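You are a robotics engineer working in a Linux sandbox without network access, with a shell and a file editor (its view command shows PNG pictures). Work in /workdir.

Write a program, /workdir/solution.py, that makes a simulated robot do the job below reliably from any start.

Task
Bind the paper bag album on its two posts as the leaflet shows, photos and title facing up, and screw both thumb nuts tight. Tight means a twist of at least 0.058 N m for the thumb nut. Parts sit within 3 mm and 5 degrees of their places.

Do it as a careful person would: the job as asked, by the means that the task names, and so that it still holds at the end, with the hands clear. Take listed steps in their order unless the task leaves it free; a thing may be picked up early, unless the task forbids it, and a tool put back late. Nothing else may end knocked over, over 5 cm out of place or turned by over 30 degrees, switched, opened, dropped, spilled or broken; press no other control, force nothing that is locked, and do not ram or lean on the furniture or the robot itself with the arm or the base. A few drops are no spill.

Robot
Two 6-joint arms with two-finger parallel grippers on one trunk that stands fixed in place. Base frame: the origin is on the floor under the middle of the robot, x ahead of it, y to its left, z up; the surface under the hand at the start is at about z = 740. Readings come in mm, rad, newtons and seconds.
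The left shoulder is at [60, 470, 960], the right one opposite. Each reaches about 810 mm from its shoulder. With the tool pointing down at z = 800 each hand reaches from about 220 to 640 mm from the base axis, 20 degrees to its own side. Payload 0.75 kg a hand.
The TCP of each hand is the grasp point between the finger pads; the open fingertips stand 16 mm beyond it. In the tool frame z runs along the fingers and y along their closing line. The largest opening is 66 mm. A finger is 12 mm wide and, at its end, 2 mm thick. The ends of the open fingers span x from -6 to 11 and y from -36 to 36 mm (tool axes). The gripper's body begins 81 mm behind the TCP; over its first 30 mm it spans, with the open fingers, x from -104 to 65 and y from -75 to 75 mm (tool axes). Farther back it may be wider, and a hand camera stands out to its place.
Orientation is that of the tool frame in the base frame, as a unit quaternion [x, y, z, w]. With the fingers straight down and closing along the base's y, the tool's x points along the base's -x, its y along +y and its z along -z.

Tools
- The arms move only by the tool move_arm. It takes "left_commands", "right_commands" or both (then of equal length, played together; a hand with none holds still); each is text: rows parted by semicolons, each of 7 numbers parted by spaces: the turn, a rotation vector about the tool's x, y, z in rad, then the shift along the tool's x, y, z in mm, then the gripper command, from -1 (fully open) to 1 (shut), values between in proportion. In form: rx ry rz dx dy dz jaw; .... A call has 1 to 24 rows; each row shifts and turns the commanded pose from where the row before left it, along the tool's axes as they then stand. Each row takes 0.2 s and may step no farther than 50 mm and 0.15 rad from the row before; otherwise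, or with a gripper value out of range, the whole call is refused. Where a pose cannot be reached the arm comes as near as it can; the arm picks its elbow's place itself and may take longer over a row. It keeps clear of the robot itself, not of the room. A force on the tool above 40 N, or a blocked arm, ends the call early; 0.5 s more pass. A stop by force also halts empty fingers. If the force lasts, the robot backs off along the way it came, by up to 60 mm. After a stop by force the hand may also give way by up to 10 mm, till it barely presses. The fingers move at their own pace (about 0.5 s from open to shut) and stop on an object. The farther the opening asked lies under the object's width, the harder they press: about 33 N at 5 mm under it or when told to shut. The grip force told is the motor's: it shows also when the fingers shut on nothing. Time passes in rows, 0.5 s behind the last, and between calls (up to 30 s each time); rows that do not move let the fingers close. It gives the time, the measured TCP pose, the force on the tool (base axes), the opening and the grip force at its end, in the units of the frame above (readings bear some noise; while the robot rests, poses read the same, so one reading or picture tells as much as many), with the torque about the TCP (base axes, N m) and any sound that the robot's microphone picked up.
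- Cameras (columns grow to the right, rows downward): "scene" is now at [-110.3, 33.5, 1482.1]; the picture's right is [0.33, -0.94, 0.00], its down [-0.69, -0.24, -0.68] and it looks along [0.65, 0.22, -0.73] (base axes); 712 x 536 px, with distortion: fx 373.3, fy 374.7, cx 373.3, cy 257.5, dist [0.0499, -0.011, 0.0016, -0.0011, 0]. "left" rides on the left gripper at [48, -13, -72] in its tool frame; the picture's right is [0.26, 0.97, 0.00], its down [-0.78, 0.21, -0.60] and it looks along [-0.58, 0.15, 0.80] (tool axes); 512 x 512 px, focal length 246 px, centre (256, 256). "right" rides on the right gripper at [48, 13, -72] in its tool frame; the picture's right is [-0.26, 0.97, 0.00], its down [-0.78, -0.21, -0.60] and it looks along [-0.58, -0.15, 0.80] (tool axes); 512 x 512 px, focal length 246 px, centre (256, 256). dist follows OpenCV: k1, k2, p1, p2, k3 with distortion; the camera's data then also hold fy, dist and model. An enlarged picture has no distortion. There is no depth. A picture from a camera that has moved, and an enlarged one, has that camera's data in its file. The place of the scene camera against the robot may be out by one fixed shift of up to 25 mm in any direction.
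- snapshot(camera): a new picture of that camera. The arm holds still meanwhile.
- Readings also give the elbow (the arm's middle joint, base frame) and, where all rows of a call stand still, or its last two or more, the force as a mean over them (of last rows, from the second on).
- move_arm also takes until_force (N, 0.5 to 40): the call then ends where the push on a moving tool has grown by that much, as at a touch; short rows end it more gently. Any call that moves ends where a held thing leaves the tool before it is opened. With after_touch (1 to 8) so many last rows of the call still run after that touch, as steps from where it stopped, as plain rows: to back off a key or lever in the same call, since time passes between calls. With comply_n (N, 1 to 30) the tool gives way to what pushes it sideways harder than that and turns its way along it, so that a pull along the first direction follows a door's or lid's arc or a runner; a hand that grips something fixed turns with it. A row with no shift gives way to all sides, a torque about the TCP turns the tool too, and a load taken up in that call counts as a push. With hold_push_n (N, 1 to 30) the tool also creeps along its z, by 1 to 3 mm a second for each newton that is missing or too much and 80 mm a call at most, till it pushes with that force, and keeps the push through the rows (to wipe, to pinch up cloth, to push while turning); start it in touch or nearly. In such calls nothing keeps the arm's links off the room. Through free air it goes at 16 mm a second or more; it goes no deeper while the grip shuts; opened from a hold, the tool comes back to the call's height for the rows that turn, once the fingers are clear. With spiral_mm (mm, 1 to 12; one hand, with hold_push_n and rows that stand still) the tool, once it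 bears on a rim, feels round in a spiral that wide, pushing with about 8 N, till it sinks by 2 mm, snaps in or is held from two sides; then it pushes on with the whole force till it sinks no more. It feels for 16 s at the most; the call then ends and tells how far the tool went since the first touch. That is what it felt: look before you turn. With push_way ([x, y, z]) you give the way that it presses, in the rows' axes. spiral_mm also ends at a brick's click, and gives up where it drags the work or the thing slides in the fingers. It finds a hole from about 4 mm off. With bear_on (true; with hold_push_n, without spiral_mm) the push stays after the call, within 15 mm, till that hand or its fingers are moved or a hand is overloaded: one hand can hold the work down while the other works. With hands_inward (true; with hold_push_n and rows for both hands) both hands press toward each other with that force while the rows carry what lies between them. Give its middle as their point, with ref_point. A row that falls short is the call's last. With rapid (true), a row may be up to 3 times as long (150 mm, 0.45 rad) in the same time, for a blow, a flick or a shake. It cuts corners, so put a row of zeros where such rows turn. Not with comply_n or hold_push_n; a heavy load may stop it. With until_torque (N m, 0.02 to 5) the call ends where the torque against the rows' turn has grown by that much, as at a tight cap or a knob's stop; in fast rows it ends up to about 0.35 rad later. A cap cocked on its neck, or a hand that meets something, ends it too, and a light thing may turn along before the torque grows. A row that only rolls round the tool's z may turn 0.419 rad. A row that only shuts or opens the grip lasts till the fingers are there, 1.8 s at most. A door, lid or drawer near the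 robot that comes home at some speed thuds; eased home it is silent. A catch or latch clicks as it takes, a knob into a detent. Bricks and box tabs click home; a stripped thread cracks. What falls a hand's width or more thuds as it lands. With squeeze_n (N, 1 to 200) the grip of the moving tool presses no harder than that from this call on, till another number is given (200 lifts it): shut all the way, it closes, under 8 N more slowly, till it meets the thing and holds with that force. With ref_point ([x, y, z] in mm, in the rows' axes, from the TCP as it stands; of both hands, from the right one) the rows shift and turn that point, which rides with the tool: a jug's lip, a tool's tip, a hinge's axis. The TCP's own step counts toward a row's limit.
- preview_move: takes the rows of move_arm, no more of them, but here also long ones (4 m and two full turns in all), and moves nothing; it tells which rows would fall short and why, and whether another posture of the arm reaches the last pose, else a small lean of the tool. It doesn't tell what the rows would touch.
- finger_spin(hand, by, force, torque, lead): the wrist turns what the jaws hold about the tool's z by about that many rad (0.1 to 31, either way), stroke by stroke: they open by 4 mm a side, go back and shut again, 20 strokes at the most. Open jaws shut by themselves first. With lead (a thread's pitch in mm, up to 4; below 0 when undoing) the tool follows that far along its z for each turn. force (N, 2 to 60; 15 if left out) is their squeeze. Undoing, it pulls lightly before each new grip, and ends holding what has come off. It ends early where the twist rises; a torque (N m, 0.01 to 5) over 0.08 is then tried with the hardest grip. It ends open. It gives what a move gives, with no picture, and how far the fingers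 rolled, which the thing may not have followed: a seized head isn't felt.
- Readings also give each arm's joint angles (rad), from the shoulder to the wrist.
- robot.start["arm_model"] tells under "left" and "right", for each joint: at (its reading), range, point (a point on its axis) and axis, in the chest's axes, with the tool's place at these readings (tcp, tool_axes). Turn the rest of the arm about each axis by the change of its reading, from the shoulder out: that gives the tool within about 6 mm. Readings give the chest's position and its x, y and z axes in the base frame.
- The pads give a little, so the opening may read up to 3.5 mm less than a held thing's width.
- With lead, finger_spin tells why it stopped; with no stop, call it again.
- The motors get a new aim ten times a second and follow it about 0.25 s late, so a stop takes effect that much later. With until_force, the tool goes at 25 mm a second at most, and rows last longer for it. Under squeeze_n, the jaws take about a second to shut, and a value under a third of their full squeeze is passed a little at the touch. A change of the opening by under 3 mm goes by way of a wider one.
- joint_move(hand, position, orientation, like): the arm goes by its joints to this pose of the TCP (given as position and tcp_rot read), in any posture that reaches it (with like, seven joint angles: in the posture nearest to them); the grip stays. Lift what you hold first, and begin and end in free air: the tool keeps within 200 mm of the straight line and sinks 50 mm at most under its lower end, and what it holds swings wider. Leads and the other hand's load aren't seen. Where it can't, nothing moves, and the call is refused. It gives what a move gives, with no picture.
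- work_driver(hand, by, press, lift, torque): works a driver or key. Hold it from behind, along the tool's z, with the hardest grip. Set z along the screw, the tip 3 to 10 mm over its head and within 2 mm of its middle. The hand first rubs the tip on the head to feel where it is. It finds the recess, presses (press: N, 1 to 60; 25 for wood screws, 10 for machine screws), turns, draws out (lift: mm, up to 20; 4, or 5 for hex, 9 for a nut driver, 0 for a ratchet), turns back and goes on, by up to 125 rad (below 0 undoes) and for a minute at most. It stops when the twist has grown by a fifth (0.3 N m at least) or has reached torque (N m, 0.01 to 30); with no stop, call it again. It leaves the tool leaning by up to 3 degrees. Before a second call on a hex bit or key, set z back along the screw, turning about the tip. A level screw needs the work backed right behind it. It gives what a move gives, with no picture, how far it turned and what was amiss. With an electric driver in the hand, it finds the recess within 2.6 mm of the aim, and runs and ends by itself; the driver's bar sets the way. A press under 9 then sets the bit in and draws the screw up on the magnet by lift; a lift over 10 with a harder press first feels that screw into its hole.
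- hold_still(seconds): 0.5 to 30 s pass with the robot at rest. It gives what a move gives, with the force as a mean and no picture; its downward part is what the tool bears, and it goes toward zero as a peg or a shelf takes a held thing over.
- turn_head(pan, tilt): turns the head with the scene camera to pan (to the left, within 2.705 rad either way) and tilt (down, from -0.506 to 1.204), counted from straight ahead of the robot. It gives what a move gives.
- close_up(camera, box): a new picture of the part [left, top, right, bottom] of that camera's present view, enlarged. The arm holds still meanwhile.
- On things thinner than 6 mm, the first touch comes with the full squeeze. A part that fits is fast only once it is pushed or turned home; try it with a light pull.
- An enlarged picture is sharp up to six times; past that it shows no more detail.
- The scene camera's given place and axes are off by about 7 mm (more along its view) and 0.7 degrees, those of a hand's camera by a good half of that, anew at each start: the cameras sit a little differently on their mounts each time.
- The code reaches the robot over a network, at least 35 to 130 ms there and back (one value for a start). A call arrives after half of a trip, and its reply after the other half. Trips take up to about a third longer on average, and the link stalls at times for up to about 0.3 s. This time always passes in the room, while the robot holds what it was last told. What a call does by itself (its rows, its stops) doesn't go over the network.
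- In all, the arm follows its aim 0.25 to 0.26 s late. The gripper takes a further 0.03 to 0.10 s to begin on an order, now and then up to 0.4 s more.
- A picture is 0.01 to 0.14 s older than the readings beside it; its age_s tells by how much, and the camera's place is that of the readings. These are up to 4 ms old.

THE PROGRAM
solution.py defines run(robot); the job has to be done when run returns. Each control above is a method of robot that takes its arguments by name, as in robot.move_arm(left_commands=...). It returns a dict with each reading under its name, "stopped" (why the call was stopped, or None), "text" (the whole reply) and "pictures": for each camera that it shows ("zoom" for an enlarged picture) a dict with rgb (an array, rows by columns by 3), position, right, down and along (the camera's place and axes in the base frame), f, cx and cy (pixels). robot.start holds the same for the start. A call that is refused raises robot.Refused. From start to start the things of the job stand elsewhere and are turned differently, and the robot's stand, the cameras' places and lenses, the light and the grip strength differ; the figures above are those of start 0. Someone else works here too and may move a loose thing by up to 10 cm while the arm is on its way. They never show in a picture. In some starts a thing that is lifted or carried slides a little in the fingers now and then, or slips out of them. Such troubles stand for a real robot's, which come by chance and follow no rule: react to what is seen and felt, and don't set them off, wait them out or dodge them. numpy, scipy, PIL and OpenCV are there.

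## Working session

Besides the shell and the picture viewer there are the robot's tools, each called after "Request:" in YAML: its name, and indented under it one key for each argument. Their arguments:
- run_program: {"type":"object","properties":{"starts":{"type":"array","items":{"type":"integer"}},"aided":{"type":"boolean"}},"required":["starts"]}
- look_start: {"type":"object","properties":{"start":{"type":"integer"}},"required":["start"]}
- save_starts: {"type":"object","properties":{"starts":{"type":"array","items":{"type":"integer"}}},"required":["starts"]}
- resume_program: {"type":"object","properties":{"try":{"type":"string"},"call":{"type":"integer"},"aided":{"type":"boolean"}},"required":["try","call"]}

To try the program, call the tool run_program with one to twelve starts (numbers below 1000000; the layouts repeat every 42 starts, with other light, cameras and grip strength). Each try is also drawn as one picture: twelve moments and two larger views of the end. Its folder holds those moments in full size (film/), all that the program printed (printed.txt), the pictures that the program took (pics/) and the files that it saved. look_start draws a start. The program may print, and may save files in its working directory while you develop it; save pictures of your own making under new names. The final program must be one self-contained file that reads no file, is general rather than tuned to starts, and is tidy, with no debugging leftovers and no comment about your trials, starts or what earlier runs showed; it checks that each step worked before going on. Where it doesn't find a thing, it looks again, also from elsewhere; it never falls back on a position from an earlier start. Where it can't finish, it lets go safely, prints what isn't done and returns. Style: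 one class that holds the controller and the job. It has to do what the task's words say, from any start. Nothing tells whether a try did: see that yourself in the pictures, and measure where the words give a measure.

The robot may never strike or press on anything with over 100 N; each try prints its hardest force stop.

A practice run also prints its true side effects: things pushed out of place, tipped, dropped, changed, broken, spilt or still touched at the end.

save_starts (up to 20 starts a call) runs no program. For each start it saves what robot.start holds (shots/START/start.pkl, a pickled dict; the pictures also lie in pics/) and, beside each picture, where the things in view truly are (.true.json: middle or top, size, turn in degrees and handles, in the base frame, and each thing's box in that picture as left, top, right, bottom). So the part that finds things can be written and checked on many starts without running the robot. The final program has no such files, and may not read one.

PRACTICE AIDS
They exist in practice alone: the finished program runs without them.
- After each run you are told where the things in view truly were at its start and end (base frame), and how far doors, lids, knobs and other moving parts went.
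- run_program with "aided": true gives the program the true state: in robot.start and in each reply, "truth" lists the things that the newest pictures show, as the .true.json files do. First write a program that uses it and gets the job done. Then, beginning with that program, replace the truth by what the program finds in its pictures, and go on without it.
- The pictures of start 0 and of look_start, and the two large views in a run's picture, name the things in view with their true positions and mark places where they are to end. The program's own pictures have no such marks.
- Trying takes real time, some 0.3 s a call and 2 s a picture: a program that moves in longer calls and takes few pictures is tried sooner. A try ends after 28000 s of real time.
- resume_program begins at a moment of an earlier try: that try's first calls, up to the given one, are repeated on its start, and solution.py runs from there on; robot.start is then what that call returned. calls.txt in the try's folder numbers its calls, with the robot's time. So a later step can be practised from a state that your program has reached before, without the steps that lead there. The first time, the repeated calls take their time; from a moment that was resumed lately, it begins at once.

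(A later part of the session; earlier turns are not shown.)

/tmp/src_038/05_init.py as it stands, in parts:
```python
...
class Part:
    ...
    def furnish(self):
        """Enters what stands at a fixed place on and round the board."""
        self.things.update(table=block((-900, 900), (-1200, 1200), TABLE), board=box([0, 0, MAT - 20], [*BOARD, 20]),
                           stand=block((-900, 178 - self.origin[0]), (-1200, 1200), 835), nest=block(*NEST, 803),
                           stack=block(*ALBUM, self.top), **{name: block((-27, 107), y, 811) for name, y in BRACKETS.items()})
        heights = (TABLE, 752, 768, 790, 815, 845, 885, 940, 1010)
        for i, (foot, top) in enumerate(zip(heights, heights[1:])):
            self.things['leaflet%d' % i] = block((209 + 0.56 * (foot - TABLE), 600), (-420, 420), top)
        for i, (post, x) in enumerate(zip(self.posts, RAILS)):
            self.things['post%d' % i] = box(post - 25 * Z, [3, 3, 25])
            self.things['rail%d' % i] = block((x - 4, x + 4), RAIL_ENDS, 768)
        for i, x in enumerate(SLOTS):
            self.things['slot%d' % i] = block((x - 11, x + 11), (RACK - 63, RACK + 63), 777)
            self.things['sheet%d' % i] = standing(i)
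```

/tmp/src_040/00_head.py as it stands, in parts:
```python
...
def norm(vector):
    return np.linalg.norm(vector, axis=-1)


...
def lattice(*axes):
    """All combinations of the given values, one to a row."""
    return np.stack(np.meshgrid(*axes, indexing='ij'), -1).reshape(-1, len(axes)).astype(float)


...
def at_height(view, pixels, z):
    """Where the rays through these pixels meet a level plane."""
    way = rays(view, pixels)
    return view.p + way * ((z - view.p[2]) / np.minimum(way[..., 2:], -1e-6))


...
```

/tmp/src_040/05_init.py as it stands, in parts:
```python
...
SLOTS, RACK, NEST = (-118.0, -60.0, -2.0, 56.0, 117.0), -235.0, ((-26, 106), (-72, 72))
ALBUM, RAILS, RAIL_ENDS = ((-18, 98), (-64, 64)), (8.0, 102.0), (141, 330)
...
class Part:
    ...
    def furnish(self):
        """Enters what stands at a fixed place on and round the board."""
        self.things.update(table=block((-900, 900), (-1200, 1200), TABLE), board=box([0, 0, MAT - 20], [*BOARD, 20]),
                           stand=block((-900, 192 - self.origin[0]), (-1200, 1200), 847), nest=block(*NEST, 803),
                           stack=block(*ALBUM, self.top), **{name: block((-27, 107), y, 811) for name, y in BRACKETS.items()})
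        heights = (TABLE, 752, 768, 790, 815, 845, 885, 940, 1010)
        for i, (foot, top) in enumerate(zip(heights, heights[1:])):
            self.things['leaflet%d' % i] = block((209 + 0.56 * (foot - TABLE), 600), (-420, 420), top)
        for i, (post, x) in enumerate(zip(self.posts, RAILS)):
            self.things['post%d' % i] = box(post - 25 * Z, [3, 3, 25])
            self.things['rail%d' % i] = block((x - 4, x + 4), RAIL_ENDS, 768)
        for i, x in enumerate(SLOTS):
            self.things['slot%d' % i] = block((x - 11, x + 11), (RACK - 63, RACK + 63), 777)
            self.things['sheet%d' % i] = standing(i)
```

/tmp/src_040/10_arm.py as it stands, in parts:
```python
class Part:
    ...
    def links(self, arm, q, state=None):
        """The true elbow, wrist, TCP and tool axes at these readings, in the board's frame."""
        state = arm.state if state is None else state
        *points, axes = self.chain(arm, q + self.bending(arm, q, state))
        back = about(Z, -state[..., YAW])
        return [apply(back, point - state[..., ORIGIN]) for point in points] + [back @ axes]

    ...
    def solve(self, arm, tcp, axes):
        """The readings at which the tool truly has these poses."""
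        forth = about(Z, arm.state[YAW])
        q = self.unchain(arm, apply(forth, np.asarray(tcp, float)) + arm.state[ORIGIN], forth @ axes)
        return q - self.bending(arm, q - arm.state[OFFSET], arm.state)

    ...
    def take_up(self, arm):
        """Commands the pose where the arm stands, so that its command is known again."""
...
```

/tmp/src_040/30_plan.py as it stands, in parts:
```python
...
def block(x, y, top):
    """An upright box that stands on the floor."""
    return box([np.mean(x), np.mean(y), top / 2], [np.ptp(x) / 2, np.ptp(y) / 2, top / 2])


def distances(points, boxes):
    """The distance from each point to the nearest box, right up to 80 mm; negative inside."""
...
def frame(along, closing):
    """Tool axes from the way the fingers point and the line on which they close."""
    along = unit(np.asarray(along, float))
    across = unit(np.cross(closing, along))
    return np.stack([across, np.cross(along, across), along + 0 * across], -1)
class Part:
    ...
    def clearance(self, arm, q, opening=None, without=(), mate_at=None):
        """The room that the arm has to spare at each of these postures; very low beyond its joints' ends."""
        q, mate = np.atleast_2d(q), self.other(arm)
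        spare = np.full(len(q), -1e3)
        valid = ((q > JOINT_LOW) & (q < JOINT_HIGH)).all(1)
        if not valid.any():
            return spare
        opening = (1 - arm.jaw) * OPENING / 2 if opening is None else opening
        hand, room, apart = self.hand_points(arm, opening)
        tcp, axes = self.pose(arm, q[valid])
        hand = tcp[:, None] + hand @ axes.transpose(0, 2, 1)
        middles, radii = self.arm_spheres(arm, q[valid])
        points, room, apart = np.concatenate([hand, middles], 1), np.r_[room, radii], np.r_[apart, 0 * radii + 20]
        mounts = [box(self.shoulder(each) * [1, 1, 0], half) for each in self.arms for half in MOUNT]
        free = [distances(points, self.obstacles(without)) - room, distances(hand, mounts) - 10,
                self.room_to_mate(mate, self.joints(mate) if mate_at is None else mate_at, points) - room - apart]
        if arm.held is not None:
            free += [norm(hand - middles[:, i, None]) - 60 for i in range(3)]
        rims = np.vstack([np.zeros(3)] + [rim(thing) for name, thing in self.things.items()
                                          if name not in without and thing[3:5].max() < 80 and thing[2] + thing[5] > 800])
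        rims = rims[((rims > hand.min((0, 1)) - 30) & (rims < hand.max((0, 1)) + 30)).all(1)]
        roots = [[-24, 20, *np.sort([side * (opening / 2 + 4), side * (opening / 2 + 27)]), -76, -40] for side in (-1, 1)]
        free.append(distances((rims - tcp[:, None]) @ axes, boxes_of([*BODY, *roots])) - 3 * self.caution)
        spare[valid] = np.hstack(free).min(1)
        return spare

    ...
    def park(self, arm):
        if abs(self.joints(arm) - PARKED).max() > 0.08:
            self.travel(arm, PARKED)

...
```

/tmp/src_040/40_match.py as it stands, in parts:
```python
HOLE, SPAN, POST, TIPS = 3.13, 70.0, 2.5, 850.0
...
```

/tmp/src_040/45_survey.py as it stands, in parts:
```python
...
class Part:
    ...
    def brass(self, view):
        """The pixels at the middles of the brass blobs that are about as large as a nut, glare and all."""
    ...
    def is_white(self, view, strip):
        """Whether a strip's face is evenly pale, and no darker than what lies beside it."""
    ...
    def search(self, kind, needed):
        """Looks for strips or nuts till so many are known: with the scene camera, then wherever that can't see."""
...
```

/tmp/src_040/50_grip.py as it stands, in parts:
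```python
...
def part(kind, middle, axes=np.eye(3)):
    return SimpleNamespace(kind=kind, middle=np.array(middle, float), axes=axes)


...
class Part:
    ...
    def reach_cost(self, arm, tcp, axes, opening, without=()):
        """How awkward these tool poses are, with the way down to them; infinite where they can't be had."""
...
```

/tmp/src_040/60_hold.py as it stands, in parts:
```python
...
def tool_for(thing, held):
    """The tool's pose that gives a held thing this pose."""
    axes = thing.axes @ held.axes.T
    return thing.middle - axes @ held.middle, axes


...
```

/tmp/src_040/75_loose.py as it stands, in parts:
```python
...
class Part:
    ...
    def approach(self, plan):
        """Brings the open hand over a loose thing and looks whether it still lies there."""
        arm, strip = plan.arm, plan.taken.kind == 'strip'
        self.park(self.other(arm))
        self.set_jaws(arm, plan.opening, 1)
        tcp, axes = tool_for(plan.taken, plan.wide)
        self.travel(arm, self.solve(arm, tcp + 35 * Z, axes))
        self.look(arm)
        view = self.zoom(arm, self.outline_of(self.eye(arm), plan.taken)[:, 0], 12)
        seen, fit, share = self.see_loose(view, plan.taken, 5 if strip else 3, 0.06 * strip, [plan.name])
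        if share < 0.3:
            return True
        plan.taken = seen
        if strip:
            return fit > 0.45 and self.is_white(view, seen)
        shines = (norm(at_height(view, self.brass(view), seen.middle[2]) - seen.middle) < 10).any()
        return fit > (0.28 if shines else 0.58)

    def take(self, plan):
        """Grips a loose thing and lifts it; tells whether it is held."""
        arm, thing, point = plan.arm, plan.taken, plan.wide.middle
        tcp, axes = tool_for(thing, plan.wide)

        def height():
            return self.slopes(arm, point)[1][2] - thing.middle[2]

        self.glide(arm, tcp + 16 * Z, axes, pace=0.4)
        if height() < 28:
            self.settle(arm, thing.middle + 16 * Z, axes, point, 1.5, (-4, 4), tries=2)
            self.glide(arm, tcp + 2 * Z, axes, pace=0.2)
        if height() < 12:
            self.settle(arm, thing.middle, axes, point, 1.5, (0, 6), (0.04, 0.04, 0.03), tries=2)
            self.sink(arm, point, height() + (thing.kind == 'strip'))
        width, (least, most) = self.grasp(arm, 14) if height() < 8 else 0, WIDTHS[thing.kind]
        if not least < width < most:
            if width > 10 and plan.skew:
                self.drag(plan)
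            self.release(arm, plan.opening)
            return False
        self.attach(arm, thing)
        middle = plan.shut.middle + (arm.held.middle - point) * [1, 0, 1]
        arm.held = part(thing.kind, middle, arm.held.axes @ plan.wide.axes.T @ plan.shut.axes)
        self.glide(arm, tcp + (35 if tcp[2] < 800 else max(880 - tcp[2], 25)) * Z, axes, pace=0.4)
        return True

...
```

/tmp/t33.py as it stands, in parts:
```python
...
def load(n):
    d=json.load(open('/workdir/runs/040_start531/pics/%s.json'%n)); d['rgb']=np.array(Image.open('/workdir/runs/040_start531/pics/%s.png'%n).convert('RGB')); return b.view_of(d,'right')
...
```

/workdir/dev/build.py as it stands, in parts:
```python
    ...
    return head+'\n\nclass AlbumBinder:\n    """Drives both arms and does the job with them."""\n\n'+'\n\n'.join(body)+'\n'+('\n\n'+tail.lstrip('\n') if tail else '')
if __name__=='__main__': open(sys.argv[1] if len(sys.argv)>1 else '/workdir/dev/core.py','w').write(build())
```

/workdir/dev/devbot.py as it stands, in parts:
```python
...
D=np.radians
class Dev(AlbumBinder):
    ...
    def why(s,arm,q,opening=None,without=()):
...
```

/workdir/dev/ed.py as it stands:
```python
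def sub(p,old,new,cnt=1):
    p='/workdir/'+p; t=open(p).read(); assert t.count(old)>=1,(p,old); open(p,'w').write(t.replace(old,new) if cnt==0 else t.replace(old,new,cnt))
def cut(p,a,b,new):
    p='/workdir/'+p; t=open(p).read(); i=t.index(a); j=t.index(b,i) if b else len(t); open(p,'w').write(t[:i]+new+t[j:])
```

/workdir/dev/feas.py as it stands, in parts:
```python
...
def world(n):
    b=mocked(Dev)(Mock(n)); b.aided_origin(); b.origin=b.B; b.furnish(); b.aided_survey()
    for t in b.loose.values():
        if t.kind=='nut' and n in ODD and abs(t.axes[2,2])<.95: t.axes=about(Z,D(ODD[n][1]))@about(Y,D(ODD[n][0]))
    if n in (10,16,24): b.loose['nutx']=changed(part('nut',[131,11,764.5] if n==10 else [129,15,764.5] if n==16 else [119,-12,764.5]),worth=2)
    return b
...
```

```bash
cd /workdir; python3 - <<'EOF'
import sys; sys.path.insert(0,'/workdir/dev')
from ed import *
cut('src/75_loose.py',"        if share < 0.3:","    def take(self",'''        if share < 0.3:
            return True
        if fit > 0.28:
            plan.taken = seen
        if fit > 0.58 or len(self.misses) > 2:
            return True
        if strip:
            return fit > 0.45 and self.is_white(view, seen)
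        return fit > 0.28 and (norm(at_height(view, self.brass(view), seen.middle[2]) - seen.middle) < 10).any()

''')
sub('src/75_loose.py','''looks whether it still lies there."""''','''looks whether it still lies there; after two misses it feels instead."""''')
EOF
python3 dev/build.py
for s in 53 61; do grep -n "TROUBLE" runs/034_start$s/out.txt | head -1 | cut -c1-200; done
python3 - <<'EOF'
import pickle,sys,re,glob,numpy as np
sys.path.insert(0,'dev')
for s in (53,61):
    L=pickle.load(open('runs/034_start%d/log.pkl'%s,'rb')); n=int([l for l in open('runs/034_start%d/out.txt'%s) if 'TROUBLE' in l][0].split()[0])
    for k,c,a,r,_ in L:
        if n-6<=k<=n and 'right_position' in r: print(s,k,c,len(a.get('right_commands','').split(';')),r['t'],r['right_position'],r['right_grip_width'],r['right_gripper_force'],(r['stopped'] or '')[:60],r.get('sound'))
# first fit after each draw
rows=[]
for f in sorted(glob.glob('runs/03[4-9]_*/out.txt')):
    st=None
    for l in open(f):
        m=re.search(r'STEP bind_sheet \((\d), 0',l)
        if m: st=int(m[1])
        if st is not None and 'holes fit' in l and float(l.split()[3])>.4:
            v=np.array(re.findall(r'-?\d+\.\d*',l.split('moved')[1].split('rel')[0]),float).reshape(2,3); rows.append((f[5:17],st,v.mean(0),np.degrees((v[1,1]-v[0,1])/70))); st=None
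M=np.array([np.r_[r[2],r[3]] for r in rows]); print(len(M),np.percentile(M,[1,5,25,50,75,95,99],axis=0).round(1))
for r in rows:
    if abs(r[3])>3 or abs(r[2][:2]).max()>5: print(r[0],r[1],r[2].round(1),round(r[3],1))
EOF
```

```text
95:148 TROUBLE RuntimeError('a part slipped out of the right hand') send:417 < follow:438 < glide:453 < draw_sheet:1526 < bind_sheet:1570
96:149 TROUBLE RuntimeError('a part slipped out of the right hand') send:417 < follow:438 < glide:453 < draw_sheet:1526 < bind_sheet:1570
53 143 move_arm 4 220.1 [462.8, -96.5, 867.6] 29.8 0.1  None
53 144 move_arm 1 220.9 [463.6, -97.3, 866.7] 29.8 0.0  None
53 145 move_arm 1 221.9 [463.3, -97.8, 866.5] 6.8 22.7  None
53 146 move_arm 4 223.4 [463.5, -95.9, 898.6] 6.8 23.1  None
53 147 move_arm 6 225.5 [465.1, -97.8, 1010.2] 0.0 17.5 stopped in row 6 (right hand): the held thing left the tool; None
53 148 joint_move 1 226.4 [465.1, -97.7, 1010.2] 0.0 18.1  None
61 143 move_arm 19 206.6 [458.5, -341.5, 887.3] 29.6 0.1  None
61 145 move_arm 4 208.2 [458.0, -298.2, 862.7] 29.6 0.1  None
61 146 move_arm 1 208.9 [457.9, -296.9, 862.7] 29.6 0.0  None
61 147 move_arm 1 209.9 [458.4, -296.9, 863.1] 6.8 26.5  None
61 148 move_arm 4 211.2 [458.1, -297.0, 893.0] 6.8 25.9  None
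61 149 move_arm 6 213.0 [459.5, -296.9, 1002.6] 0.6 26.3  None
290 [[-17.6  -4.7  -5.8  -7.4]
 [ -4.4  -3.   -5.   -3.8]
 [ -0.2  -0.5  -3.6  -0.3]
 [  0.3   0.2  -2.7  -0.1]
 [  1.1   1.2  -1.6   0.1]
 [  7.5   4.    0.4   2.6]
 [ 12.5  12.2   1.4  10.3]]
034_start104 0 [ 6.  -1.  -0.6] -3.0
034_start124 1 [-1.1 -6.9 -0.3] -9.8
034_start48/ 4 [ 7.7 -1.1 -2.7] -3.2
034_start53/ 0 [-7.4  4.1 -5.6] 3.9
034_start89/ 1 [ 4.6  8.  -5.1] -1.8
034_start89/ 3 [ 7.5 -4.2 -5.1] -4.6
035_start127 2 [ 8.3  0.1 -4.5] -2.8
035_start128 1 [-0.3  9.2 -4.5] 1.8
035_start138 1 [ 0.   6.8 -2.6] 1.1
035_start138 3 [ 7.3  0.3 -3.9] -2.8
035_start138 4 [10.5 -3.7 -2.5] -5.0
035_start141 2 [ 7.5 -0.2 -3.7] -3.6
035_start141 3 [-31.7  15.2  -4.6] 17.1
035_start144 0 [-5.1  0.8 -5.2] 2.9
035_start144 2 [12.3 -6.2 -3.1] -7.4
035_start144 4 [ 7.9 -3.6 -1.5] -4.6
035_start158 1 [-7.2  4.  -3.1] 4.2
037_start194 3 [ 7.4 -2.1 -3. ] -4.5
037_start196 2 [ 5.7 -2.1 -4.1] -3.1
037_start199 1 [-19.6  15.8  -4.8] 11.2
037_start199 4 [ 1.4  6.9 -3.2] 1.0
037_start206 2 [-8.4  8.9 -2.6] 3.5
037_start207 4 [ 7.3 -3.1 -1.5] -3.9
037_start209 2 [-21.7  11.8  -8. ] 12.5
037_start209 3 [ 5.8 -2.7 -5.5] -3.0
038_start226 0 [ 7.4 -3.  -2.2] -3.8
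038_start226 3 [ 8.   0.6 -3.9] -3.4
038_start232 0 [-5.5  3.1 -2.7] 2.7
038_start232 3 [-17.3  11.6  -4. ] 10.2
038_start234 2 [ 8.4 -0.4 -0.7] -4.6
038_start274 0 [ 5. -1. -6.] -2.8
038_start276 0 [ 6.2 -0.1  0.1] -3.0
038_start318 0 [ 8.  -0.6 -0.2] -3.9
038_start318 1 [14.5 -4.3 -3. ] -7.9
038_start318 2 [-3.4  7.1 -2.3] 2.9
038_start318 3 [-6.3  5.1 -2.4] 3.7
038_start321 0 [ 6.7 -2.5 -5.1] -4.0
038_start321 1 [ 5.2  1.4 -3.2] -1.3
038_start321 2 [ 6.5  0.2 -2.6] -2.6
038_start321 3 [16.  -5.9 -3.1] -8.2
038_start321 4 [-17.4  15.1  -4.7] 9.9
038_start53/ 3 [13.4 -4.3 -2.9] -7.0
038_start53/ 4 [ 8.  -3.5 -4.1] -3.7
039_start405 1 [ 8.9 -2.9 -3. ] -4.6
039_start411 0 [-5.3  3.7 -1.8] 3.5
039_start411 1 [ 6.6 -0.3 -0.4] -2.9
039_start444 2 [-5.4  6.6 -4.1] 4.2
```

```bash
cd /workdir; cat > /tmp/t34.py <<'EOF'
import sys,pickle; sys.path.insert(0,'/workdir/dev')
from feas import *
for s,n in ((53,145),(61,147)):
    r=[l for l in pickle.load(open('/workdir/runs/034_start%d/log.pkl'%s,'rb')) if l[0]==n][0][3]; R=Rotation.from_quat(r['right_tcp_rot']).as_matrix(); print(s,'slant',np.degrees(np.arccos(-R[2,2])).round(),'x',R[:,0])
def plan(self,slot,deep):
        arm, cover = self.right, slot == 4
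        sheet = part('sheet', [SLOTS[slot], RACK, 770 if cover else 767], np.stack([Y, -Z, -X], 1))
        slant, side = lattice(np.radians(np.arange(45, 81, 2.5)), [1, -1]).T
        axes = frame(np.outer(np.sin(slant), Y) - np.outer(np.cos(slant), Z), np.outer(side, X))
        tcp = sheet.middle + [0, -45 if cover else -42, 103 if cover else 100] + 0 * axes[..., 2]
        if deep: tcp = sheet.middle + [0, deep[0]-61-3*cover, 101+3*cover-deep[1]] - axes@[3.5,0,16]
        grips = [part('sheet', (sheet.middle - p) @ R, R.T @ sheet.axes) for p, R in zip(tcp, axes)]
        seat = self.seat('sheet', TIPS - 4, 0.12)
        over, turned = map(np.array, zip(*[tool_for(seat, grip) for grip in grips]))
        costs = [self.reach_cost(arm, tcp, axes, 28, ['sheet%d' % slot]), self.reach_cost(arm, over, turned, 12, ['stack']),
                 self.reach_cost(arm, over - 40 * turned[..., 2], turned, 12)]
        cost = np.convolve(np.minimum(costs, 30).sum(0), [0.03, 0, 1, 0, 0.03], 'same') + 6 * abs(slant - 1.05) - side
        i=cost.argmin(); return '%2.0f%s%-4.0f'%(np.degrees(slant[i]),'+-'[int(side[i]<0)],np.array(costs)[:,i].sum())
seen=set()
for n in range(42):
    b=world(n)
    if tuple(b.B) in seen: continue
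    seen.add(tuple(b.B)); b.loose={}
    for a in b.arms: b.take_up(a); b.park(a)
    out={None:[],(22,22):[],(26,19):[]}
    for k,slot in enumerate((3,0,2,1,4)):
        for d in out: out[d].append(plan(b,slot,d))
        del b.things['sheet%d'%slot]; b.top+=8; b.things['stack']=block(*ALBUM,b.top+3)
    print(b.B[:2],' | '.join(''.join(o) for o in out.values()),flush=True)
EOF
python3 /tmp/t34.py 2>&1 | grep -v "^[0-9]* *jaws"
```

```text
53 slant 58.0 x [0.04 0.53 0.84]
61 slant 61.0 x [0.02 0.49 0.87]
[465. 180.] 58+5   58+5   58+5   58+5   50+3    | 53+5   53+5   53+5   53+5   48+3    | 53+4   53+4   53+4   53+4   48+3   
[415. 130.] 60+inf 60+inf 60+inf 60+inf 48-0    | 55+inf 55+inf 55+inf 55+inf 48-0    | 58+inf 58+inf 58+inf 58+inf 48-0   
[465. -20.] 63+0   63+0   63+0   63+0   63+0    | 60+0   60+0   60+0   60+0   60+0    | 63+0   63+0   63+0   63+0   63+0   
[515. -20.] 65+0   65+0   65+0   65+0   65+2    | 65+0   65+0   65+0   65+0   63+3    | 65+0   65+0   65+0   65+0   63+3   
[515.  30.] 63+0   63+0   63+0   63+0   63+2    | 60+0   60+0   60+0   60+0   60+2    | 60+0   60+0   60+0   60+0   60+2   
[465. 130.] 60+1   60+1   60+1   60+1   60+1    | 55+1   55+1   55+1   55+1   58+1    | 55+1   55+1   55+1   55+1   58+1   
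[465.  80.] 60+0   60+0   60+0   60+0   60+0    | 60+0   60+0   60+0   60+0   60+0    | 60+0   60+0   60+0   60+0   60+0   
[465.  30.] 60+0   60+0   60+0   60+0   60+0    | 60+0   60+0   60+0   60+0   60+0    | 60+0   60+0   60+0   60+0   60+0   
[465. -70.] 68+0   68+0   68+0   68+0   68+0    | 63+0   63+0   63+0   63+0   63+0    | 65+0   65+0   65+0   65+0   63+1   
[415. -70.] 63+inf 63+inf 63+inf 63+inf 60+inf  | 58+inf 58+inf 58+inf 58+inf 55+inf  | 60+inf 60+inf 60+inf 60+inf 58+inf 
[515.  80.] 60+0   60+0   60+0   60+0   60+3    | 60+0   60+0   60+0   60+0   60+3    | 60+0   60+0   60+0   60+0   60+3   
[415.  80.] 60+inf 60+inf 60+inf 60+inf 50-1    | 55+inf 55+inf 55+inf 55+inf 48-1    | 58+inf 58+inf 58+inf 58+inf 48-2   
[515. -70.] 70+0   70+0   70+0   70+0   68+4    | 68+0   68+0   68+0   68+0   65+5    | 68+0   68+0   68+0   68+0   68+4   
```

```bash
cd /workdir; cat > /tmp/t35.py <<'EOF'
import sys,pickle; sys.path.insert(0,'/workdir/dev')
from feas import *
for n in (2,17,38):
  b=world(n); b.loose={}; b.say=lambda *a:0
  for a in b.arms: b.take_up(a); b.park(a)
  arm=b.right; slot=3
  for deep in (None,(22,22)):
    for sl in (45,50,55,60,65):
        sheet = part('sheet', [SLOTS[slot], RACK, 767], np.stack([Y, -Z, -X], 1)); slant=D(sl)
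        axes=frame(np.sin(slant)*Y-np.cos(slant)*Z,X); tcp=sheet.middle+[0,-42,100] if not deep else sheet.middle + [0, deep[0]-61, 101-deep[1]] - axes@[3.5,0,16]
        grip=part('sheet',(sheet.middle-tcp)@axes,axes.T@sheet.axes); over,turned=tool_for(b.seat('sheet',TIPS-4,.12),grip)
        q=b.solve(arm,over-40*turned[:,2],turned); el,wr,_,_=b.links(arm,q)
        print(b.B[:2],deep,sl,b.why(arm,b.solve(arm,over,turned),12),b.why(arm,q,12),(wr+b.B).round(),q)
EOF
python3 /tmp/t35.py 2>&1 | sed "s/'mate': [0-9.]*, //g" | cut -c1-200
```

```text
[415. 130.] None 45 {'nest': 23.6, 'right brackets': 15.4, 'sheet0': -24.8, 'sheet1': 16.3, 'sheet2': 17.8} {'stand': 4.3, 'slot0': 17.8, 'sheet0': -10.0, 'slot1': 23.8, 'sheet1': -10.4} [244. -86. 87
[415. 130.] None 50 {'nest': 23.5, 'right brackets': 15.4, 'sheet0': -12.9, 'sheet1': 21.5} {'stand': 1.0, 'slot0': 15.9, 'sheet0': -7.6, 'sheet1': -8.0} [229. -70. 876.] [ 1.17  0.82  1.7  -2.55  0.9
[415. 130.] None 55 {'board': 24.8, 'stand': 17.5, 'nest': 23.5, 'right brackets': 15.4, 'sheet0': 0.9, 'sheet1': 17.8} {'stand': -8.1, 'slot0': 20.0, 'sheet0': 6.3, 'sheet1': 2.6} [217. -54. 874.] [ 
[415. 130.] None 60 {'board': 24.0, 'stand': 8.2, 'nest': 23.6, 'right brackets': 15.6, 'sheet0': 15.8, 'sheet1': 19.1} {'stand': -16.3, 'sheet0': 20.3, 'sheet1': 12.5} [205. -36. 872.] [ 1.25  0.88  
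[415. 130.] None 65 {'board': 23.2, 'stand': 0.2, 'nest': 23.7, 'stack': 24.7, 'right brackets': 15.9, 'sheet1': 23.9} {'stand': -21.6, 'sheet0': 13.8, 'sheet1': 21.4} [196. -18. 870.] [ 1.28  0.91  1
[415. 130.] (22, 22) 45 {'board': 24.9, 'stand': 21.8, 'nest': 23.3, 'stack': 23.6, 'right brackets': 15.1, 'sheet0': -13.9} {'stand': -6.5, 'slot0': 17.1, 'sheet0': -6.7, 'sheet1': -6.1} [233. -73. 8
[415. 130.] (22, 22) 50 {'board': 24.0, 'stand': 16.7, 'nest': 23.6, 'stack': 23.9, 'right brackets': 15.5, 'sheet0': 1.5} {'stand': -10.5, 'slot0': 22.7, 'sheet0': 8.3, 'sheet1': 7.6} [218. -57. 875.
[415. 130.] (22, 22) 55 {'board': 23.0, 'stand': 5.8, 'nest': 24.1, 'stack': 24.7, 'right brackets': 16.2, 'sheet0': 18.2} {'stand': -16.4, 'sheet0': 21.8, 'sheet1': 20.7} [205. -39. 873.] [ 1.25  0.8
[415. 130.] (22, 22) 60 {'board': 22.1, 'stand': -3.8, 'right brackets': 17.5} {'board': 24.5, 'stand': -21.6, 'sheet0': 18.6} [193. -20. 870.] [ 1.29  0.91  1.52 -2.2   1.03  0.91]
[415. 130.] (22, 22) 65 {'board': 21.1, 'stand': -12.0, 'right brackets': 18.8} {'board': 23.1, 'stand': -24.0, 'sheet0': 24.5} [183.  -1. 868.] [ 1.32  0.95  1.43 -2.07  1.08  0.81]
[415. -70.] None 45 {'mate': -1000.0} {'mate': -1000.0} [ 244. -286.  878.] [ 0.79  0.59  2.41 -3.13  1.35  1.48]
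[415. -70.] None 50 {'mate': -1000.0} {'stand': 1.0, 'slot0': 15.9, 'sheet0': -7.6, 'sheet1': -8.0} [ 229. -270.  876.] [ 0.87  0.6   2.4  -2.96  1.36  1.45]
[415. -70.] None 55 {'board': 24.8, 'stand': 17.5, 'nest': 23.5, 'right brackets': 15.4, 'sheet0': 0.9, 'sheet1': 17.8} {'stand': -8.1, 'slot0': 20.0, 'sheet0': 6.3, 'sheet1': 2.6} [ 217. -254.  874.]
[415. -70.] None 60 {'board': 24.0, 'stand': 8.2, 'nest': 23.6, 'right brackets': 15.6, 'sheet0': 15.8, 'sheet1': 19.1} {'stand': -16.3, 'sheet0': 20.3, 'sheet1': 12.5} [ 205. -236.  872.] [ 1.02  0.6
[415. -70.] None 65 {'board': 23.2, 'stand': 0.2, 'nest': 23.7, 'stack': 24.7, 'right brackets': 15.9, 'sheet1': 23.9} {'stand': -21.6, 'sheet0': 13.8, 'sheet1': 21.4} [ 196. -218.  870.] [ 1.08  0.64
[415. -70.] (22, 22) 45 {'mate': -1000.0} {'mate': -1000.0} [ 233. -273.  877.] [ 0.85  0.6   2.4  -3.07  1.35  1.48]
[415. -70.] (22, 22) 50 {'board': 24.0, 'stand': 16.7, 'nest': 23.6, 'stack': 23.9, 'right brackets': 15.5, 'sheet0': 1.5} {'stand': -10.5, 'slot0': 22.7, 'sheet0': 8.3, 'sheet1': 7.6} [ 218. -257.  8
[415. -70.] (22, 22) 55 {'board': 23.0, 'stand': 5.8, 'nest': 24.1, 'stack': 24.7, 'right brackets': 16.2, 'sheet0': 18.2} {'stand': -16.4, 'sheet0': 21.8, 'sheet1': 20.7} [ 205. -239.  873.] [ 1.02  
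[415. -70.] (22, 22) 60 {'board': 22.1, 'stand': -3.8, 'right brackets': 17.5} {'board': 24.5, 'stand': -21.6, 'sheet0': 18.6} [ 193. -220.  870.] [ 1.09  0.64  2.32 -2.56  1.36  1.37]
[415. -70.] (22, 22) 65 {'board': 21.1, 'stand': -12.0, 'right brackets': 18.8} {'board': 23.1, 'stand': -24.0, 'sheet0': 24.5} [ 183. -201.  868.] [ 1.15  0.66  2.26 -2.41  1.36  1.32]
[415.  80.] None 45 {'nest': 23.6, 'right brackets': 15.4, 'sheet0': -24.8, 'sheet1': 16.3, 'sheet2': 17.8} {'stand': 4.3, 'slot0': 17.8, 'sheet0': -10.0, 'slot1': 23.8, 'sheet1': -10.4} [ 244. -136. 
[415.  80.] None 50 {'nest': 23.5, 'right brackets': 15.4, 'sheet0': -12.9, 'sheet1': 21.5} {'stand': 1.0, 'slot0': 15.9, 'sheet0': -7.6, 'sheet1': -8.0} [ 229. -120.  876.] [ 1.12  0.74  1.91 -2.64  
[415.  80.] None 55 {'board': 24.8, 'stand': 17.5, 'nest': 23.5, 'right brackets': 15.4, 'sheet0': 0.9, 'sheet1': 17.8} {'stand': -8.1, 'slot0': 20.0, 'sheet0': 6.3, 'sheet1': 2.6} [ 217. -104.  874.]
[415.  80.] None 60 {'board': 24.0, 'stand': 8.2, 'nest': 23.6, 'right brackets': 15.6, 'sheet0': 15.8, 'sheet1': 19.1} {'stand': -16.3, 'sheet0': 20.3, 'sheet1': 12.5} [205. -86. 872.] [ 1.21  0.79  
[415.  80.] None 65 {'board': 23.2, 'stand': 0.2, 'nest': 23.7, 'stack': 24.7, 'right brackets': 15.9, 'sheet1': 23.9} {'stand': -21.6, 'sheet0': 13.8, 'sheet1': 21.4} [196. -68. 870.] [ 1.25  0.82  1
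[415.  80.] (22, 22) 45 {'board': 24.9, 'stand': 21.8, 'nest': 23.3, 'stack': 23.6, 'right brackets': 15.1, 'sheet0': -13.9} {'stand': -6.5, 'slot0': 17.1, 'sheet0': -6.7, 'sheet1': -6.1} [ 233. -123.
[415.  80.] (22, 22) 50 {'board': 24.0, 'stand': 16.7, 'nest': 23.6, 'stack': 23.9, 'right brackets': 15.5, 'sheet0': 1.5} {'stand': -10.5, 'slot0': 22.7, 'sheet0': 8.3, 'sheet1': 7.6} [ 218. -107.  8
[415.  80.] (22, 22) 55 {'board': 23.0, 'stand': 5.8, 'nest': 24.1, 'stack': 24.7, 'right brackets': 16.2, 'sheet0': 18.2} {'stand': -16.4, 'sheet0': 21.8, 'sheet1': 20.7} [205. -89. 873.] [ 1.21  0.7
[415.  80.] (22, 22) 60 {'board': 22.1, 'stand': -3.8, 'right brackets': 17.5} {'board': 24.5, 'stand': -21.6, 'sheet0': 18.6} [193. -70. 870.] [ 1.25  0.81  1.76 -2.3   1.1   1.05]
[415.  80.] (22, 22) 65 {'board': 21.1, 'stand': -12.0, 'right brackets': 18.8} {'board': 23.1, 'stand': -24.0, 'sheet0': 24.5} [183. -51. 868.] [ 1.29  0.85  1.68 -2.16  1.14  0.96]
```

```bash
cd /workdir; python3 - <<'EOF'
import sys; sys.path.insert(0,'/workdir/dev')
from ed import *
sub('src/05_init.py',"192 - self.origin[0]), (-1200, 1200), 847)","178 - self.origin[0]), (-1200, 1200), 835)")
sub('src/30_plan.py',"""        hand = tcp[:, None] + hand @ axes.transpose(0, 2, 1)
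""","""        hand, bracket = tcp[:, None] + hand @ axes.transpose(0, 2, 1), hand[:, 0] < -60
""")
sub('src/30_plan.py',"""        if arm.held is not None:
            free += [norm""","""        if 'stand' in self.things:
            free.append(distances(hand[:, bracket], self.things['stand']) - 21)
        if arm.held is not None:
            free += [norm""")
sub('src/70_sheets.py',"""        tcp = sheet.middle + [0, -45 if cover else -42, 103 if cover else 100] + 0 * axes[..., 2]
""","""        tcp = sheet.middle + [0, -41 if cover else -38, 83 if cover else 80] - axes @ [3.5, 0, 16]
""")
EOF
python3 dev/build.py; sed -i 's/(22,22):\[\],(26,19):\[\]/(23,21):[]/' /tmp/t34.py; python3 /tmp/t34.py 2>&1 | grep -v "^[0-9]* *jaws\|slant"; sed -n '/def see_holes/,/def outline_of/p' src/40_match.py
```

```text
[465. 180.] 58+5   58+5   58+5   58+5   50+3    | 53+5   53+5   53+5   53+5   48+3   
[415. 130.] 60+inf 60+inf 60+inf 60+inf 58-0    | 60+inf 60+inf 60+inf 60+inf 55-0   
[465. -20.] 63+0   63+0   63+0   63+0   63+0    | 60+0   60+0   60+0   60+0   60+0   
[515. -20.] 65+0   65+0   65+0   65+0   65+2    | 65+0   65+0   65+0   65+0   63+3   
[515.  30.] 63+0   63+0   63+0   63+0   63+2    | 60+0   60+0   60+0   60+0   60+2   
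[465. 130.] 60+1   60+1   60+1   60+1   60+1    | 55+1   55+1   55+1   55+1   58+1   
[465.  80.] 60+0   60+0   60+0   60+0   60+0    | 60+0   60+0   60+0   60+0   60+0   
[465.  30.] 60+0   60+0   60+0   60+0   60+0    | 60+0   60+0   60+0   60+0   60+0   
[465. -70.] 68+0   68+0   68+0   68+0   68+0    | 65+0   65+0   65+0   65+0   65+0   
[415. -70.] 63+inf 63+inf 63+inf 63+inf 60-1    | 60+inf 60+inf 60+inf 60+inf 58-2   
[515.  80.] 60+0   60+0   60+0   60+0   60+3    | 60+0   60+0   60+0   60+0   60+3   
[415.  80.] 60+inf 60+inf 60+inf 60+inf 58-0    | 60+inf 60+inf 60+inf 60+inf 55-0   
[515. -70.] 70+0   70+0   70+0   70+0   68+4    | 68+0   68+0   68+0   68+0   65+5   
    def see_holes(self, view, thing, pivot, spread, reach):
        """The pose of a sheet or strip by its two holes, and how well they fit.

        The spread tells how far it may be shifted along its own axes and turned about them at the pivot.
        """
        def moved(change):
            axes = thing.axes @ turn(change[..., 3:])
            middle = pivot + change[..., :3] @ thing.axes.T + axes @ ((thing.middle - pivot) @ thing.axes)
            return changed(thing, middle=middle, axes=axes)

        def slopes(change):
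            pixels = project(view, holes(moved(change + np.vstack([np.zeros(6), np.diag(spread) * 1e-3])))).reshape(7, 4)
            return pixels[0], (pixels[1:] - pixels[0]).T / 1e-3

        (first, fit_first), (second, fit_second) = [self.sightings(view, ring(hole, HOLE, thing.axes), hole, reach, 12)
                                                    for hole in holes(thing)]
        i, j = lattice(range(len(first)), range(len(second))).astype(int).T
        seen, noise = np.c_[first[i], second[j]], (0.2 * view.f / norm(thing.middle - view.p)) ** 2 * np.eye(4)
        pixels, slope = slopes(np.zeros(6))
        odd = (np.linalg.solve(slope @ slope.T + 4 * noise, (seen - pixels).T).T * (seen - pixels)).sum(1)
        fit, found = np.sqrt(fit_first[i] * fit_second[j]) * np.exp(-odd / 60), [(thing, 0.0)]
        for pair in np.argsort(-fit)[:8]:
            change = np.zeros(6)
            for _ in range(3):
                pixels, slope = slopes(change)
                miss = seen[pair] - pixels + slope @ (change / spread)
                change = spread * (slope.T @ np.linalg.solve(slope @ slope.T + noise, miss))
            found.append((moved(change), np.sqrt(fit[pair] * self.spine_fit(view, moved(change)))))
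        return max(found, key=lambda each: each[1])

    def spine_fit(self, view, thing):
        """How clearly the straight edges that run beside the holes of a sheet or a strip are seen."""
        def best(gaps):
            points = thing.middle + lattice(gaps, np.arange(-48, 49, 4), [2])[:, [1, 0, 2]] @ thing.axes.T
            points = points.reshape(len(gaps), -1, 3)
            seen = in_view(view, points, 3)
            return ((self.support(view, points, thing.axes[:, 0]) * seen).sum(1) / np.maximum(seen.sum(1), 8)).max()

        if thing.kind == 'sheet':
            return best(np.arange(7, 13.6, 0.4))
        return min(best(side * np.arange(6.8, 9.3, 0.3)) for side in (-1, 1))

    @staticmethod
    def outline_of(view, thing):
```

```bash
cd /workdir; ls; ls src dev; wc -l src/* solution.py; cat /tmp/t34.py; cat /tmp/t35.py
```

```text
dev
out.txt
pics
runs
shots
solution.py
src
start0
dev:
__pycache__
build.py
cam0.py
ck.py
core.py
d24.py
devbot.py
dry.py
dry2.py
ed.py
exp_stack.py
feas.py
front.py
full.py
jl.py
kin.py
lib0.py
loc.py
mock.py
mont.py
ov.py
show.py
sv.py

src:
00_head.py
05_init.py
10_arm.py
20_see.py
30_plan.py
40_match.py
45_survey.py
50_grip.py
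60_hold.py
70_sheets.py
75_loose.py
78_board.py
80_nuts.py
90_job.py
   115 src/00_head.py
    31 src/05_init.py
   203 src/10_arm.py
   234 src/20_see.py
   246 src/30_plan.py
   211 src/40_match.py
   247 src/45_survey.py
   120 src/50_grip.py
    73 src/60_hold.py
   118 src/70_sheets.py
   161 src/75_loose.py
    54 src/78_board.py
   160 src/80_nuts.py
    70 src/90_job.py
  2052 solution.py
  4095 total
import sys,pickle; sys.path.insert(0,'/workdir/dev')
from feas import *
for s,n in ((53,145),(61,147)):
    r=[l for l in pickle.load(open('/workdir/runs/034_start%d/log.pkl'%s,'rb')) if l[0]==n][0][3]; R=Rotation.from_quat(r['right_tcp_rot']).as_matrix(); print(s,'slant',np.degrees(np.arccos(-R[2,2])).round(),'x',R[:,0])
def plan(self,slot,deep):
        arm, cover = self.right, slot == 4
        sheet = part('sheet', [SLOTS[slot], RACK, 770 if cover else 767], np.stack([Y, -Z, -X], 1))
        slant, side = lattice(np.radians(np.arange(45, 81, 2.5)), [1, -1]).T
        axes = frame(np.outer(np.sin(slant), Y) - np.outer(np.cos(slant), Z), np.outer(side, X))
        tcp = sheet.middle + [0, -45 if cover else -42, 103 if cover else 100] + 0 * axes[..., 2]
        if deep: tcp = sheet.middle + [0, deep[0]-61-3*cover, 101+3*cover-deep[1]] - axes@[3.5,0,16]
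        grips = [part('sheet', (sheet.middle - p) @ R, R.T @ sheet.axes) for p, R in zip(tcp, axes)]
        seat = self.seat('sheet', TIPS - 4, 0.12)
        over, turned = map(np.array, zip(*[tool_for(seat, grip) for grip in grips]))
        costs = [self.reach_cost(arm, tcp, axes, 28, ['sheet%d' % slot]), self.reach_cost(arm, over, turned, 12, ['stack']),
                 self.reach_cost(arm, over - 40 * turned[..., 2], turned, 12)]
        cost = np.convolve(np.minimum(costs, 30).sum(0), [0.03, 0, 1, 0, 0.03], 'same') + 6 * abs(slant - 1.05) - side
        i=cost.argmin(); return '%2.0f%s%-4.0f'%(np.degrees(slant[i]),'+-'[int(side[i]<0)],np.array(costs)[:,i].sum())
seen=set()
for n in range(42):
    b=world(n)
    if tuple(b.B) in seen: continue
    seen.add(tuple(b.B)); b.loose={}
    for a in b.arms: b.take_up(a); b.park(a)
    out={None:[],(23,21):[]}
    for k,slot in enumerate((3,0,2,1,4)):
        for d in out: out[d].append(plan(b,slot,d))
        del b.things['sheet%d'%slot]; b.top+=8; b.things['stack']=block(*ALBUM,b.top+3)
    print(b.B[:2],' | '.join(''.join(o) for o in out.values()),flush=True)
import sys,pickle; sys.path.insert(0,'/workdir/dev')
from feas import *
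for n in (2,17,38):
  b=world(n); b.loose={}; b.say=lambda *a:0
  for a in b.arms: b.take_up(a); b.park(a)
  arm=b.right; slot=3
  for deep in (None,(22,22)):
    for sl in (45,50,55,60,65):
        sheet = part('sheet', [SLOTS[slot], RACK, 767], np.stack([Y, -Z, -X], 1)); slant=D(sl)
        axes=frame(np.sin(slant)*Y-np.cos(slant)*Z,X); tcp=sheet.middle+[0,-42,100] if not deep else sheet.middle + [0, deep[0]-61, 101-deep[1]] - axes@[3.5,0,16]
        grip=part('sheet',(sheet.middle-tcp)@axes,axes.T@sheet.axes); over,turned=tool_for(b.seat('sheet',TIPS-4,.12),grip)
        q=b.solve(arm,over-40*turned[:,2],turned); el,wr,_,_=b.links(arm,q)
        print(b.B[:2],deep,sl,b.why(arm,b.solve(arm,over,turned),12),b.why(arm,q,12),(wr+b.B).round(),q)
```

```bash
cd /workdir; cat src/70_sheets*; diff -r /tmp/src_040 src
```

```text
#FUNC
class Part:
    # ------------------------------------------------------- pages and cover

    def plan_sheet(self, slot):
        """A sheet as it stands in the rack, and how the right hand holds it best: by its free corner."""
        arm, cover = self.right, slot == 4
        sheet = part('sheet', [SLOTS[slot], RACK, 770 if cover else 767], np.stack([Y, -Z, -X], 1))
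        slant, side = lattice(np.radians(np.arange(45, 81, 2.5)), [1, -1]).T
        axes = frame(np.outer(np.sin(slant), Y) - np.outer(np.cos(slant), Z), np.outer(side, X))
        tcp = sheet.middle + [0, -41 if cover else -38, 83 if cover else 80] - axes @ [3.5, 0, 16]
        grips = [part('sheet', (sheet.middle - p) @ R, R.T @ sheet.axes) for p, R in zip(tcp, axes)]
        seat = self.seat('sheet', TIPS - 4, 0.12)
        over, turned = map(np.array, zip(*[tool_for(seat, grip) for grip in grips]))
        costs = [self.reach_cost(arm, tcp, axes, 28, ['sheet%d' % slot]), self.reach_cost(arm, over, turned, 12, ['stack']),
                 self.reach_cost(arm, over - 40 * turned[..., 2], turned, 12)]
        cost = np.convolve(np.minimum(costs, 30).sum(0), [0.03, 0, 1, 0, 0.03], 'same') + 6 * abs(slant - 1.05) - side
        return sheet, grips[cost.argmin()]

    def watch_posts(self):
        """Sets the left camera over the posts, measures them and tells what lies uppermost between them."""
        points = np.vstack([self.posts + [0, 6, 0], self.posts + [0, -26, 24]])
        if self.left.jaw > -1:
            self.set_jaws(self.left, OPENING, 1)
        for distance, leeway in ((165, 0.3), (200, 0.8), (140, 0.6)):
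            posture = self.viewpoint(self.left, points, distance, unit(Z + 0.25 * Y), leeway, ('post0', 'post1'))
            if posture is not None:
                self.travel(self.left, posture)
                self.look(self.left)
                uppermost = self.fix_posts(self.left)
                if uppermost:
                    return uppermost
        raise Trouble('the posts were not seen')

    def fix_posts(self, eye):
        view = self.zoom(eye, self.posts, 14)
        posts, fit = self.see_posts(view, 4)
        if fit < 0.25:
            return None
        self.posts = posts
        beside = posts[:, None] + lattice([-14, -10, -7, 7, 10, 14], [-3, 0, 3], [self.top + 2 - TIPS])
        tints = cv2.remap(tint_of(view), project(view, beside).astype(np.float32), None, cv2.INTER_LINEAR)
        kinds = np.where(tints[..., 1] < -0.3, 'page', np.where(tints[..., 0] > 0.17, 'cover', 'strip'))
        near, far = [max(('page', 'cover', 'strip'), key=lambda kind: (each == kind).sum()) for each in kinds]
        return near if near == far else 'askew'

    def draw_sheet(self, slot):
        """Takes a sheet out of the rack."""
        if 'sheet%d' % slot not in self.things:
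            raise Trouble('a sheet was lost on its way')
        arm, (sheet, grip), self.drawn = self.right, self.plan_sheet(slot), slot
        tcp, axes = tool_for(sheet, grip)
        self.set_jaws(arm, 30, 1)
        self.travel(arm, self.solve(arm, tcp - 50 * axes[:, 2], axes))
        self.look(arm)
        self.glide(arm, tcp, axes, pace=0.5)
        self.settle(arm, tcp, axes, np.zeros(3), 1.2, (-2, 2), tries=2)
        if not 0.8 < self.grasp(arm, 200) < 11:
            raise Trouble('no sheet was gripped')
        del self.things['sheet%d' % slot]
        self.attach(arm, sheet)
        self.glide(arm, tcp + 30 * Z, axes, pace=0.3)
        self.glide(arm, tcp + (50 if slot == 4 else 140) * Z, axes, pace=0.7)

    def thread(self, arm, eye, tilt):
        """Brings the holes of the held part over the posts and onto them."""
        kind = arm.held.kind
        for attempt in range(5):
            goal = self.seat(kind, TIPS + 1, tilt)
            if not self.can_give(arm, goal):
                raise Trouble('the %s has slid too far in the fingers' % kind)
            self.align(arm, goal, within=2.5, above=(5, 12), tries=3)
            self.fix_load(arm, eye)
            self.align(arm, goal, within=0.7, above=(2.5, 11))
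            self.lower(arm, TIPS - 2)
            self.glide(arm, *tool_for(self.seat(kind, TIPS - 5, tilt), arm.held), pace=0.1, learn=False)
            self.fix_load(arm, eye)
            miss = holes(self.carried(arm)) - self.posts
            if (norm(miss[:, :2]) < 3.5).all() and (miss[:, 2] < 1).all():
                return
            self.glide(arm, *tool_for(self.seat(kind, TIPS + 8, tilt), arm.held), pace=0.2, learn=False)
        raise Trouble('the holes did not go onto the posts')

    def add_layer(self):
        self.top += 4
        self.things['stack'] = block(*ALBUM, self.top + 3)

    def return_sheet(self):
        """Stands the held sheet back in its slot."""
        arm = self.right
        tcp, axes = tool_for(self.plan_sheet(self.drawn)[0], arm.held)
        self.travel(arm, self.solve(arm, tcp + 45 * Z, axes))
        self.look(arm)
        self.settle(arm, tcp + 25 * Z, axes, np.zeros(3), 0.8, (-2, 5))
        self.glide(arm, tcp + 2 * Z, axes, pace=0.2)
        self.ungrasp(arm, 30)
        self.glide(arm, tcp - 50 * axes[:, 2], axes, pace=0.4)
        self.things['sheet%d' % self.drawn] = standing(self.drawn)

    def bind_sheet(self, number, again):
        arm, slot, (kind, tilt) = self.right, self.slots[number], ('cover', 0.15) if number == 4 else ('page', 0.1)
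        if (again or not number) and self.watch_posts() == kind:
            return self.add_layer()
        if arm.held is not None and not self.can_give(arm, self.seat('sheet', TIPS + 1, tilt)):
            self.return_sheet()
        if arm.held is None:
            self.draw_sheet(slot)
        tcp, axes = tool_for(self.seat('sheet', TIPS + 24, tilt), arm.held)
        self.travel(arm, self.solve(arm, tcp - 14 * Y, axes))
        self.look(self.left)
        self.fix_load(arm, self.left, 25)
        self.thread(arm, self.left, tilt)
        self.ungrasp(arm, 14)
        tcp, axes = self.pose(arm)
        self.glide(arm, tcp - 42 * axes[:, 2], axes, pace=0.4)
        if self.fix_posts(self.left) != kind:
            raise Trouble('the %s does not lie on the posts' % kind)
        self.add_layer()
diff -r /tmp/src_040/05_init.py src/05_init.py
21c21
<                            stand=block((-900, 192 - self.origin[0]), (-1200, 1200), 847), nest=block(*NEST, 803),
---
>                            stand=block((-900, 178 - self.origin[0]), (-1200, 1200), 835), nest=block(*NEST, 803),
diff -r /tmp/src_040/30_plan.py src/30_plan.py
111c111
<         hand = tcp[:, None] + hand @ axes.transpose(0, 2, 1)
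---
>         hand, bracket = tcp[:, None] + hand @ axes.transpose(0, 2, 1), hand[:, 0] < -60
116a117,118
>         if 'stand' in self.things:
>             free.append(distances(hand[:, bracket], self.things['stand']) - 21)
diff -r /tmp/src_040/70_sheets.py src/70_sheets.py
11c11
<         tcp = sheet.middle + [0, -45 if cover else -42, 103 if cover else 100] + 0 * axes[..., 2]
---
>         tcp = sheet.middle + [0, -41 if cover else -38, 83 if cover else 80] - axes @ [3.5, 0, 16]
diff -r /tmp/src_040/75_loose.py src/75_loose.py
17c17
<         """Brings the open hand over a loose thing and looks whether it still lies there."""
---
>         """Brings the open hand over a loose thing and looks whether it still lies there; after two misses it feels instead."""
28c28,31
<         plan.taken = seen
---
>         if fit > 0.28:
>             plan.taken = seen
>         if fit > 0.58 or len(self.misses) > 2:
>             return True
31,32c34
<         shines = (norm(at_height(view, self.brass(view), seen.middle[2]) - seen.middle) < 10).any()
<         return fit > (0.28 if shines else 0.58)
---
>         return fit > 0.28 and (norm(at_height(view, self.brass(view), seen.middle[2]) - seen.middle) < 10).any()
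```

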